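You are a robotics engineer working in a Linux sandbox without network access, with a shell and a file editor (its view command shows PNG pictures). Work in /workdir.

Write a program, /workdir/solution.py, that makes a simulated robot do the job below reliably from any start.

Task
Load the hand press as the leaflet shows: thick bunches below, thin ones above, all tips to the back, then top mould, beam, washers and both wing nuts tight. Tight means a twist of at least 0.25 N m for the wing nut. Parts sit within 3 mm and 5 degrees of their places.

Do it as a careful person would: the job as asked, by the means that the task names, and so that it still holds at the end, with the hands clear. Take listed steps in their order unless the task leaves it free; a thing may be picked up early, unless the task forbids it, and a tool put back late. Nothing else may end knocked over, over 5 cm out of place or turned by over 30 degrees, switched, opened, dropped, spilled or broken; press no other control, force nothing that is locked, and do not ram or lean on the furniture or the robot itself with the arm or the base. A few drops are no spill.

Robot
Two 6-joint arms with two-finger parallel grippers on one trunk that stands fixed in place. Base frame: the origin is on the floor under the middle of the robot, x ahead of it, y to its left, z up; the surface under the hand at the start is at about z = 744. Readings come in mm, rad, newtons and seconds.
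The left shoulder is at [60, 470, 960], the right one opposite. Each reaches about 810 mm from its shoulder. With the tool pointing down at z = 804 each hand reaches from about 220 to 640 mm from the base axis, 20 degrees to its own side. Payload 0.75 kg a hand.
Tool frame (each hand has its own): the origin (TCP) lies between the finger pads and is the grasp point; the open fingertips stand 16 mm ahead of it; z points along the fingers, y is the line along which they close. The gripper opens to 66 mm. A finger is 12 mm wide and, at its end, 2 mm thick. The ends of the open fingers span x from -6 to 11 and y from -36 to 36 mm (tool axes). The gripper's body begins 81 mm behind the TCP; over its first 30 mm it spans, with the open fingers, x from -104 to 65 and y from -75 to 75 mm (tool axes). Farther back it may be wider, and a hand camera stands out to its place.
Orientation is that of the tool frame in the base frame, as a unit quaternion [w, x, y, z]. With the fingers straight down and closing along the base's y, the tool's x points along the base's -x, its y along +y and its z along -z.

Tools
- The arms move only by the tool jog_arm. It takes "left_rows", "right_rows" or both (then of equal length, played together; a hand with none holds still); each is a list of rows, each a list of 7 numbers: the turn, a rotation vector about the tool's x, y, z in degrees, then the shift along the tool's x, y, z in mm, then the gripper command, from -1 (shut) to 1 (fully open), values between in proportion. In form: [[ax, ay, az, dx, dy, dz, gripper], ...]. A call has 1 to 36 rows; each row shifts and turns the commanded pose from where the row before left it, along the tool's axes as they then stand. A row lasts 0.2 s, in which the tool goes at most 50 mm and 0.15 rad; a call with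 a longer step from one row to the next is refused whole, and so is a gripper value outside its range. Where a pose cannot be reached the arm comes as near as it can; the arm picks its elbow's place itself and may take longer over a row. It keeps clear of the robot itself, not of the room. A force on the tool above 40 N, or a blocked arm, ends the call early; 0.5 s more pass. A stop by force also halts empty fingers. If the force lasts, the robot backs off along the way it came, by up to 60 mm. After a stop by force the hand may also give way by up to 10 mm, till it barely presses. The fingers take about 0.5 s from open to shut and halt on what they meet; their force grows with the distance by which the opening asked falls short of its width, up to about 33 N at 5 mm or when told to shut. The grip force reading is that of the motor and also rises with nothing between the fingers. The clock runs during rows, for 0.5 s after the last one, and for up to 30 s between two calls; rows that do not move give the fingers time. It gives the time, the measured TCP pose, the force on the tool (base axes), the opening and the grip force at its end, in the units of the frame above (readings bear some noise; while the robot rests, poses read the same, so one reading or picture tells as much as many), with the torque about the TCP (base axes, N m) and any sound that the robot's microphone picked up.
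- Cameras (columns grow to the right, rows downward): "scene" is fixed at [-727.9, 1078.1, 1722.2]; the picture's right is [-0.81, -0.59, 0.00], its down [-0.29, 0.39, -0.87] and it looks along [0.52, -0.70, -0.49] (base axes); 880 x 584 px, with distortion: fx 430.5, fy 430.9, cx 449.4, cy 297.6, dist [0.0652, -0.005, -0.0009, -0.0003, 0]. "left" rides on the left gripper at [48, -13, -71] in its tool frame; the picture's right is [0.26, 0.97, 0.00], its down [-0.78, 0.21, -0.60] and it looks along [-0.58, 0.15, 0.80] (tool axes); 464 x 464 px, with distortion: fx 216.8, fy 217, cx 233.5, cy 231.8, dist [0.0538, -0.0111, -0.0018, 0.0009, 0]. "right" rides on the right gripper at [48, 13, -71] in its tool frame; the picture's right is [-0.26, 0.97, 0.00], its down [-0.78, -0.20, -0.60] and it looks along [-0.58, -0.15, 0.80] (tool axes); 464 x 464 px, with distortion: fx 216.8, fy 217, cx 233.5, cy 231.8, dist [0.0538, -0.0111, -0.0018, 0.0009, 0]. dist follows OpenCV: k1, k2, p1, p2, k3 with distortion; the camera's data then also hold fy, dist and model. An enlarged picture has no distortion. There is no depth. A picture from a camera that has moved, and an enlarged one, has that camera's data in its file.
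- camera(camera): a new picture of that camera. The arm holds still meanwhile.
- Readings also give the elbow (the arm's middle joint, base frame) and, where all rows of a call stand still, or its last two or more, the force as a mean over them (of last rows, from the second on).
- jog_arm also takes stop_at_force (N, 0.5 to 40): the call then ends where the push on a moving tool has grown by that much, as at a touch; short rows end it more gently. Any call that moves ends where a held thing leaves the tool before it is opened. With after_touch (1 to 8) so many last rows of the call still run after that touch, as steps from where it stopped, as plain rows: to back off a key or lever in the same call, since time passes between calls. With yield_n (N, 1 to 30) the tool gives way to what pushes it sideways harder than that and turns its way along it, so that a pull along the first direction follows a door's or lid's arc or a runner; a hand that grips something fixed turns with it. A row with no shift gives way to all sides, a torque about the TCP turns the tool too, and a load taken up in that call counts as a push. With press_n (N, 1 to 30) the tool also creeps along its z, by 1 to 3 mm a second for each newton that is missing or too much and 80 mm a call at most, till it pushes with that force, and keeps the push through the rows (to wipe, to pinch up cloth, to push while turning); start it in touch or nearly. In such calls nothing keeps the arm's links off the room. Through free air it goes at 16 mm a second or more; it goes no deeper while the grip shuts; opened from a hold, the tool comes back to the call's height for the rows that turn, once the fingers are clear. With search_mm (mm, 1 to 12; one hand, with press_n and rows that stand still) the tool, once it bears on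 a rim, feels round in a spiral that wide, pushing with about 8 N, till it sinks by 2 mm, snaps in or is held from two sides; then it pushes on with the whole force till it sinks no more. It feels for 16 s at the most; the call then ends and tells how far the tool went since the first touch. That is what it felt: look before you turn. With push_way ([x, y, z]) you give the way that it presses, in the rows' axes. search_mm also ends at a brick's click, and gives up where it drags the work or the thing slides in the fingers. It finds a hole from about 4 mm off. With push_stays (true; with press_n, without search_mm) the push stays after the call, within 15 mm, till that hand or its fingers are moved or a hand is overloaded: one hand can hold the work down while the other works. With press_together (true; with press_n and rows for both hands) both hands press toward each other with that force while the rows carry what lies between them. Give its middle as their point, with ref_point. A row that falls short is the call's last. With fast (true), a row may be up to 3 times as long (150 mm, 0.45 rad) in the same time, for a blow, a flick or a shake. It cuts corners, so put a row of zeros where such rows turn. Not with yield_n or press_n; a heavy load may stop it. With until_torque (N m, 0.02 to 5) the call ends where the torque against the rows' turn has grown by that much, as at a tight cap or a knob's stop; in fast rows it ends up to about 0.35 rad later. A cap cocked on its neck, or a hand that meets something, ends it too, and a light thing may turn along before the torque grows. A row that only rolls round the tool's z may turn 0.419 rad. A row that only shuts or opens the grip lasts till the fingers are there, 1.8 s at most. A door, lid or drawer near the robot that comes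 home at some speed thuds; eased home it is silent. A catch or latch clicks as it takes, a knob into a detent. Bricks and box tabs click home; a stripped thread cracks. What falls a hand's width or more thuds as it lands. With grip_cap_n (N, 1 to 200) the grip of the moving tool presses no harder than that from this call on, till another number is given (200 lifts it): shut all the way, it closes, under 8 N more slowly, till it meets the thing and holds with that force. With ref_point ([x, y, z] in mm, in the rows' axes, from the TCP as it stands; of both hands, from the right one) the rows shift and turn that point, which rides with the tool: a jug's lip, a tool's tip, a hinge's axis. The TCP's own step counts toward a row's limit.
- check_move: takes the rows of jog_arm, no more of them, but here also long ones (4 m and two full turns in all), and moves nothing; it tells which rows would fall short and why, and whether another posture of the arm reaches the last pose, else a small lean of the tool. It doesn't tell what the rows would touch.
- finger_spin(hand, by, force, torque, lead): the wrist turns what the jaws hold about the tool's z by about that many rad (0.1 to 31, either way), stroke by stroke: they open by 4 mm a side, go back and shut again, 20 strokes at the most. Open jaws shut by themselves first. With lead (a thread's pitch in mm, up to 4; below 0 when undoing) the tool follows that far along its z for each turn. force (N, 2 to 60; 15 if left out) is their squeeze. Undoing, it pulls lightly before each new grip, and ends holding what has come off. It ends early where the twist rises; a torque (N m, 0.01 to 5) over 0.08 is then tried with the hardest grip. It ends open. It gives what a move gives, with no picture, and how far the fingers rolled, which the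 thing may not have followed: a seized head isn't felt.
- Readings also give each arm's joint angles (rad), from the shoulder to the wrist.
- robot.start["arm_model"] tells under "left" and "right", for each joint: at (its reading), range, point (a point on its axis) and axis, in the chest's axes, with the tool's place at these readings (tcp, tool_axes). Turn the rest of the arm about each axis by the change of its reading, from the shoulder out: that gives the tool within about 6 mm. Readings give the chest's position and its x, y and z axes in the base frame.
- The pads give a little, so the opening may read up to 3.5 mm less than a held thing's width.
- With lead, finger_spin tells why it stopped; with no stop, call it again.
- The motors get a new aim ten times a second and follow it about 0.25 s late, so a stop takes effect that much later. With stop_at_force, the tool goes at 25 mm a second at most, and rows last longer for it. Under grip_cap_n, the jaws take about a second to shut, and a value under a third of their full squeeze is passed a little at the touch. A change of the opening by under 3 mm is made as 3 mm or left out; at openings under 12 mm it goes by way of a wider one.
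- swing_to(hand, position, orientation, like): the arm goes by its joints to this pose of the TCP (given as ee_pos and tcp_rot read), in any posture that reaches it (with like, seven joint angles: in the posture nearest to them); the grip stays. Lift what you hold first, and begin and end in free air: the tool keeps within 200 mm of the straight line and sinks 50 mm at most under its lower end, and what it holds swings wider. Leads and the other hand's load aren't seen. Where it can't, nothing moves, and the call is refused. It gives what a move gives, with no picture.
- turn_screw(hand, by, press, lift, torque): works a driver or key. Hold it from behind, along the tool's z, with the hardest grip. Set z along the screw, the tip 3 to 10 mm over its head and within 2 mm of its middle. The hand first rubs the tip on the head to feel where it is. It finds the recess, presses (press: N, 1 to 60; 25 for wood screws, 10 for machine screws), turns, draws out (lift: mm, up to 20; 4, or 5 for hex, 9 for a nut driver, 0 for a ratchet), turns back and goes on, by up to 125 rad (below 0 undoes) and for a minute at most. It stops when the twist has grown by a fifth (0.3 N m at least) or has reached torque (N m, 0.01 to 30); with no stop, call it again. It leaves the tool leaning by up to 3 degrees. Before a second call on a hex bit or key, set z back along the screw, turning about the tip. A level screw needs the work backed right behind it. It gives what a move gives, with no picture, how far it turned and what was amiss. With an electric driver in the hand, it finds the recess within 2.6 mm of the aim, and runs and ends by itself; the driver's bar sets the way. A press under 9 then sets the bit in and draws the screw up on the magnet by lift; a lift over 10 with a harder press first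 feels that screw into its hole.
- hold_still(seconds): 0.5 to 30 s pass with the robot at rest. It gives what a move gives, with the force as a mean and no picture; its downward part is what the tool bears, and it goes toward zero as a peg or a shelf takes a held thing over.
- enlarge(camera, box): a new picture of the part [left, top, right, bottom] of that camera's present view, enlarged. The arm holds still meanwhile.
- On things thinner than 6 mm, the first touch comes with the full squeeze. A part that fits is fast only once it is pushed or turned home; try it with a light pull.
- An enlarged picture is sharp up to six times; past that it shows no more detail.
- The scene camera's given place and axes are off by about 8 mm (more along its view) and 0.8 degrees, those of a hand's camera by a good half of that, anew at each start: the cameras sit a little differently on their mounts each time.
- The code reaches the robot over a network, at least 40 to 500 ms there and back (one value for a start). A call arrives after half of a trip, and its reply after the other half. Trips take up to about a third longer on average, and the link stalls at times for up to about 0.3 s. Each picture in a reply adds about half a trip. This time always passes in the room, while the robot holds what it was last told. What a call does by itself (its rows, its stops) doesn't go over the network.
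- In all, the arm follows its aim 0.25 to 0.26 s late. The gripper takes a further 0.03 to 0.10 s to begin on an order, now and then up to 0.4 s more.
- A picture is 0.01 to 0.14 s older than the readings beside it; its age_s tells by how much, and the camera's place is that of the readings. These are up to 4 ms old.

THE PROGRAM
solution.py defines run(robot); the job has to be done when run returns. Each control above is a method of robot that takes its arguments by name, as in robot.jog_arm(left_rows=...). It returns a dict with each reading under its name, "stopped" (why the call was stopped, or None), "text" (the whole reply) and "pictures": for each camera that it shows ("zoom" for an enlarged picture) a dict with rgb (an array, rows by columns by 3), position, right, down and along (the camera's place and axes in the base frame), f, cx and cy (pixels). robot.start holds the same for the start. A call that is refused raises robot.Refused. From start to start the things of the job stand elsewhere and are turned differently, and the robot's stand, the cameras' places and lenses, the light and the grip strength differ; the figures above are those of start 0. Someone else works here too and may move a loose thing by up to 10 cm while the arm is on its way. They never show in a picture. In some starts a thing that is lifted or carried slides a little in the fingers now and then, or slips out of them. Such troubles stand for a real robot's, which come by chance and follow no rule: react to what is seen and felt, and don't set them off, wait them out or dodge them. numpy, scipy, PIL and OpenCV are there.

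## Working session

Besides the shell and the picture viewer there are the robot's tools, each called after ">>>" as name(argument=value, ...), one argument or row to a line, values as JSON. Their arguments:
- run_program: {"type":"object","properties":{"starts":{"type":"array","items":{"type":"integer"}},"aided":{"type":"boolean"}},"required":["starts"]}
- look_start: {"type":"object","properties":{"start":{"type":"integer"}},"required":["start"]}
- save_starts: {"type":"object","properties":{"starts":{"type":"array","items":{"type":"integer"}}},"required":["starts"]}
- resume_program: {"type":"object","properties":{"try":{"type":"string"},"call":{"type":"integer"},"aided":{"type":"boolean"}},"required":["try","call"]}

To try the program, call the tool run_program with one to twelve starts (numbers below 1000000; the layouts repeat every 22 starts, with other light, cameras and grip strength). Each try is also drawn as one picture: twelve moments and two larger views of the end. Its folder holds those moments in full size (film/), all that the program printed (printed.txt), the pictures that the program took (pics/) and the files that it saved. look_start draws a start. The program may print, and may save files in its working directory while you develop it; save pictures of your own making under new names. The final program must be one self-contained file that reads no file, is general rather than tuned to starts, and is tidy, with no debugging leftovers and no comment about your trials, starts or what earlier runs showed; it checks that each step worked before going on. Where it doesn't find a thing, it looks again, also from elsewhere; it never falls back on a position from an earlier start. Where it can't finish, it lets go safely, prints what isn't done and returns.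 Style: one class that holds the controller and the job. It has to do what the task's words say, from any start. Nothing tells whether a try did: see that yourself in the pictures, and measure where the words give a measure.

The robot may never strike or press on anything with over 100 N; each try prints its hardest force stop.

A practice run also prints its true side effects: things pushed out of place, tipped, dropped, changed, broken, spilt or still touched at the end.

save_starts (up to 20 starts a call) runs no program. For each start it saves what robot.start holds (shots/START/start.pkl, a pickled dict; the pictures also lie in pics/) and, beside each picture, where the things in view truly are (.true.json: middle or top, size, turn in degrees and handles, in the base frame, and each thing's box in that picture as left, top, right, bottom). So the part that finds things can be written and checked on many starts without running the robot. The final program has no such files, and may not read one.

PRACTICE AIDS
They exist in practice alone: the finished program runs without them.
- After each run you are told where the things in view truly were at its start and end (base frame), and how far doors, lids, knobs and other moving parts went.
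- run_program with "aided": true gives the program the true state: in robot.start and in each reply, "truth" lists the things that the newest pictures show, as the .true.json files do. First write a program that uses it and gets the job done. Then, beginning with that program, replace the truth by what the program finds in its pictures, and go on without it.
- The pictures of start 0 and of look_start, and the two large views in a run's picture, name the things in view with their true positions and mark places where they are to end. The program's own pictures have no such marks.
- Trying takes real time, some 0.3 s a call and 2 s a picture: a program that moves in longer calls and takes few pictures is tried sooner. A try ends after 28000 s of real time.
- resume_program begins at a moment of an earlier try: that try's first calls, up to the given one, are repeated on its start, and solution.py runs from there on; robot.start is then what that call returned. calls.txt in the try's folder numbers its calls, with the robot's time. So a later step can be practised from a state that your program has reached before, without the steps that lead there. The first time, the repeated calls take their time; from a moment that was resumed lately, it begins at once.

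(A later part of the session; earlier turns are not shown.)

View /tmp/chk/strips0.png

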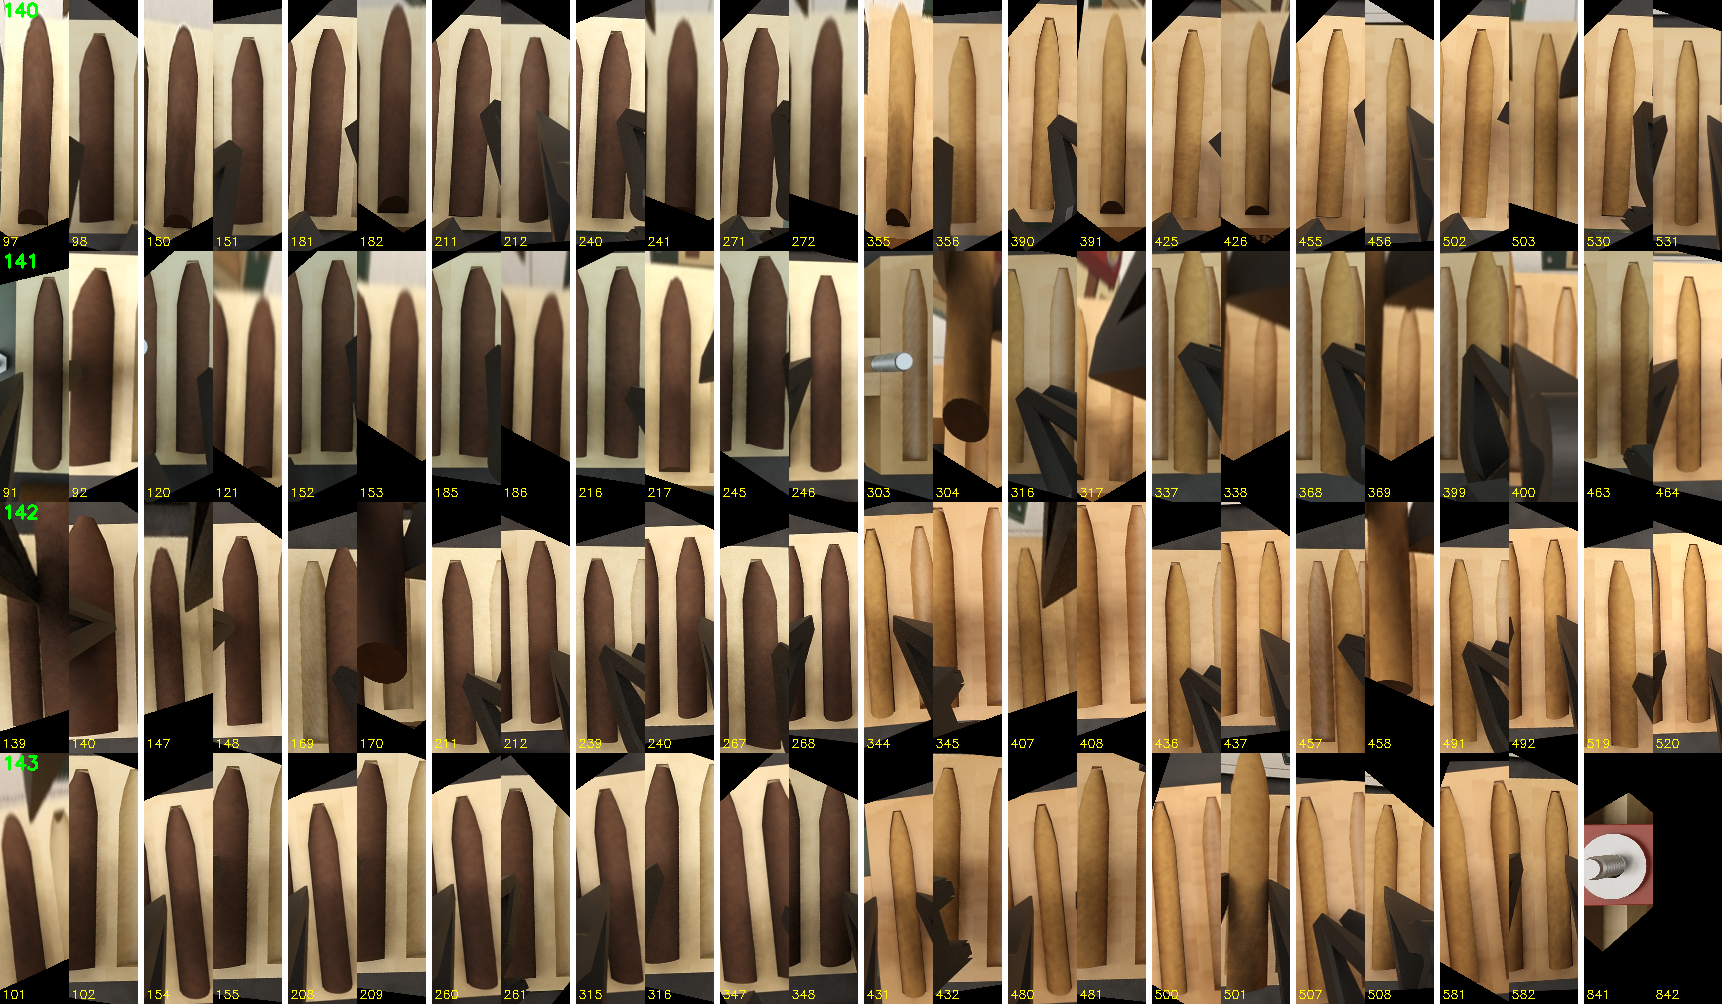

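View /tmp/chk/strips1.png

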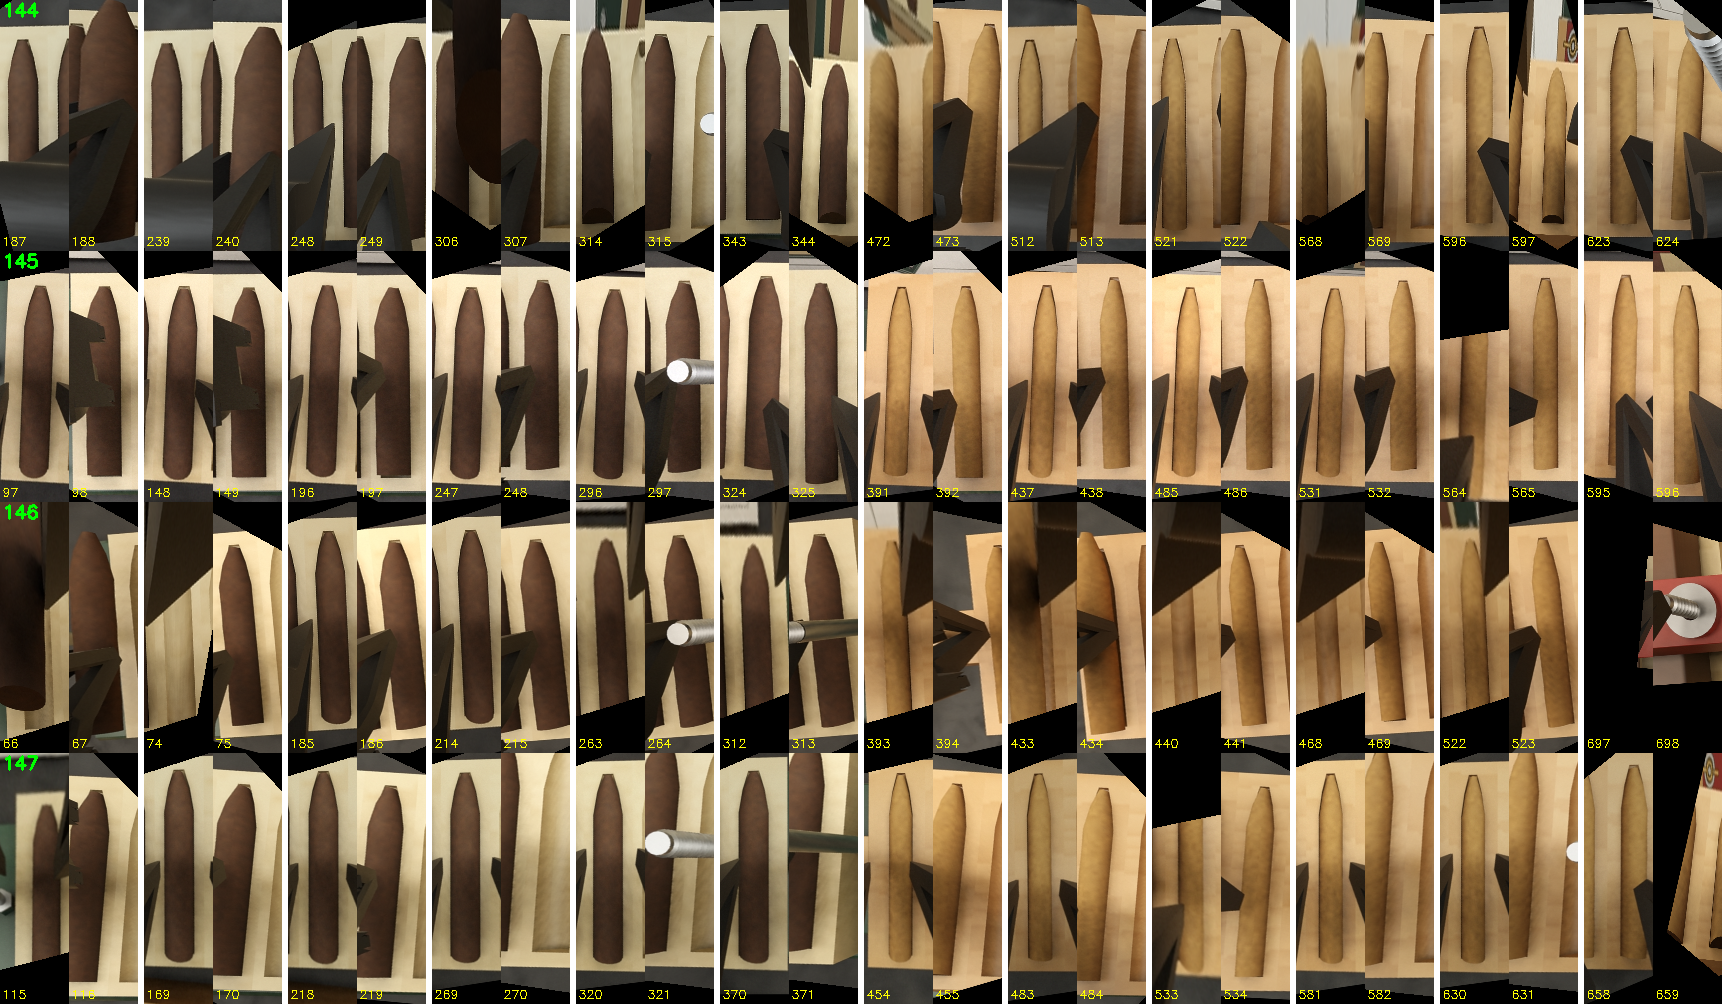

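View /tmp/chk/strips2.png

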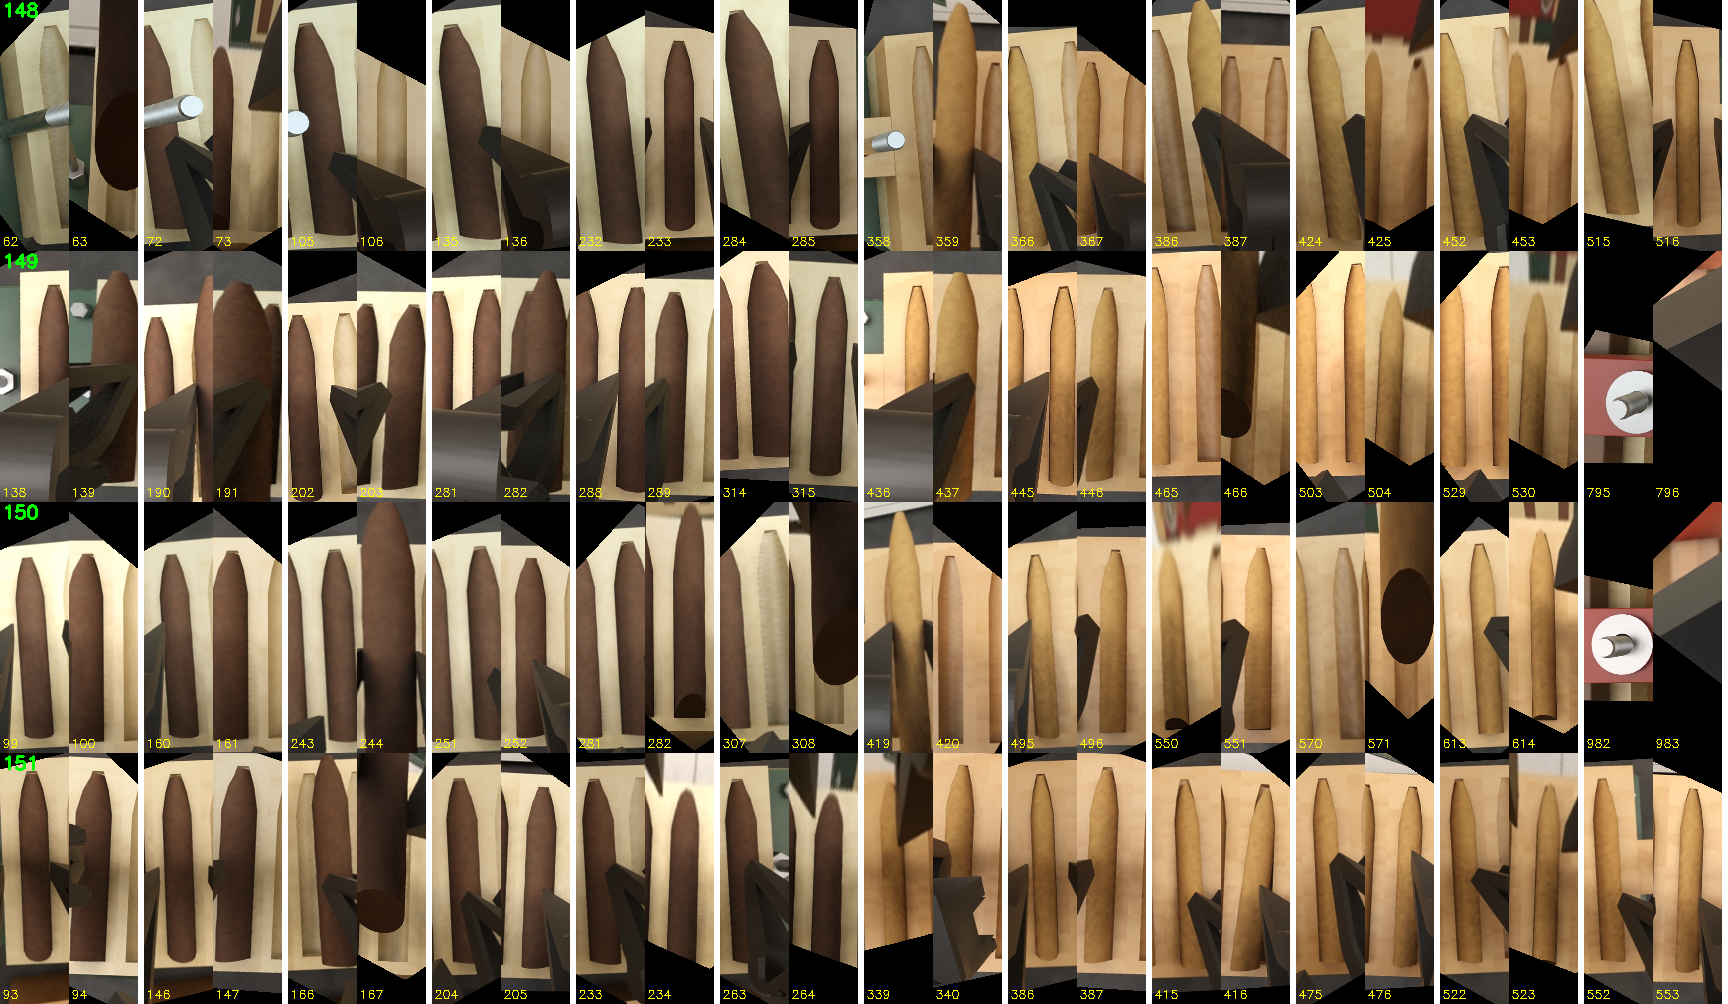

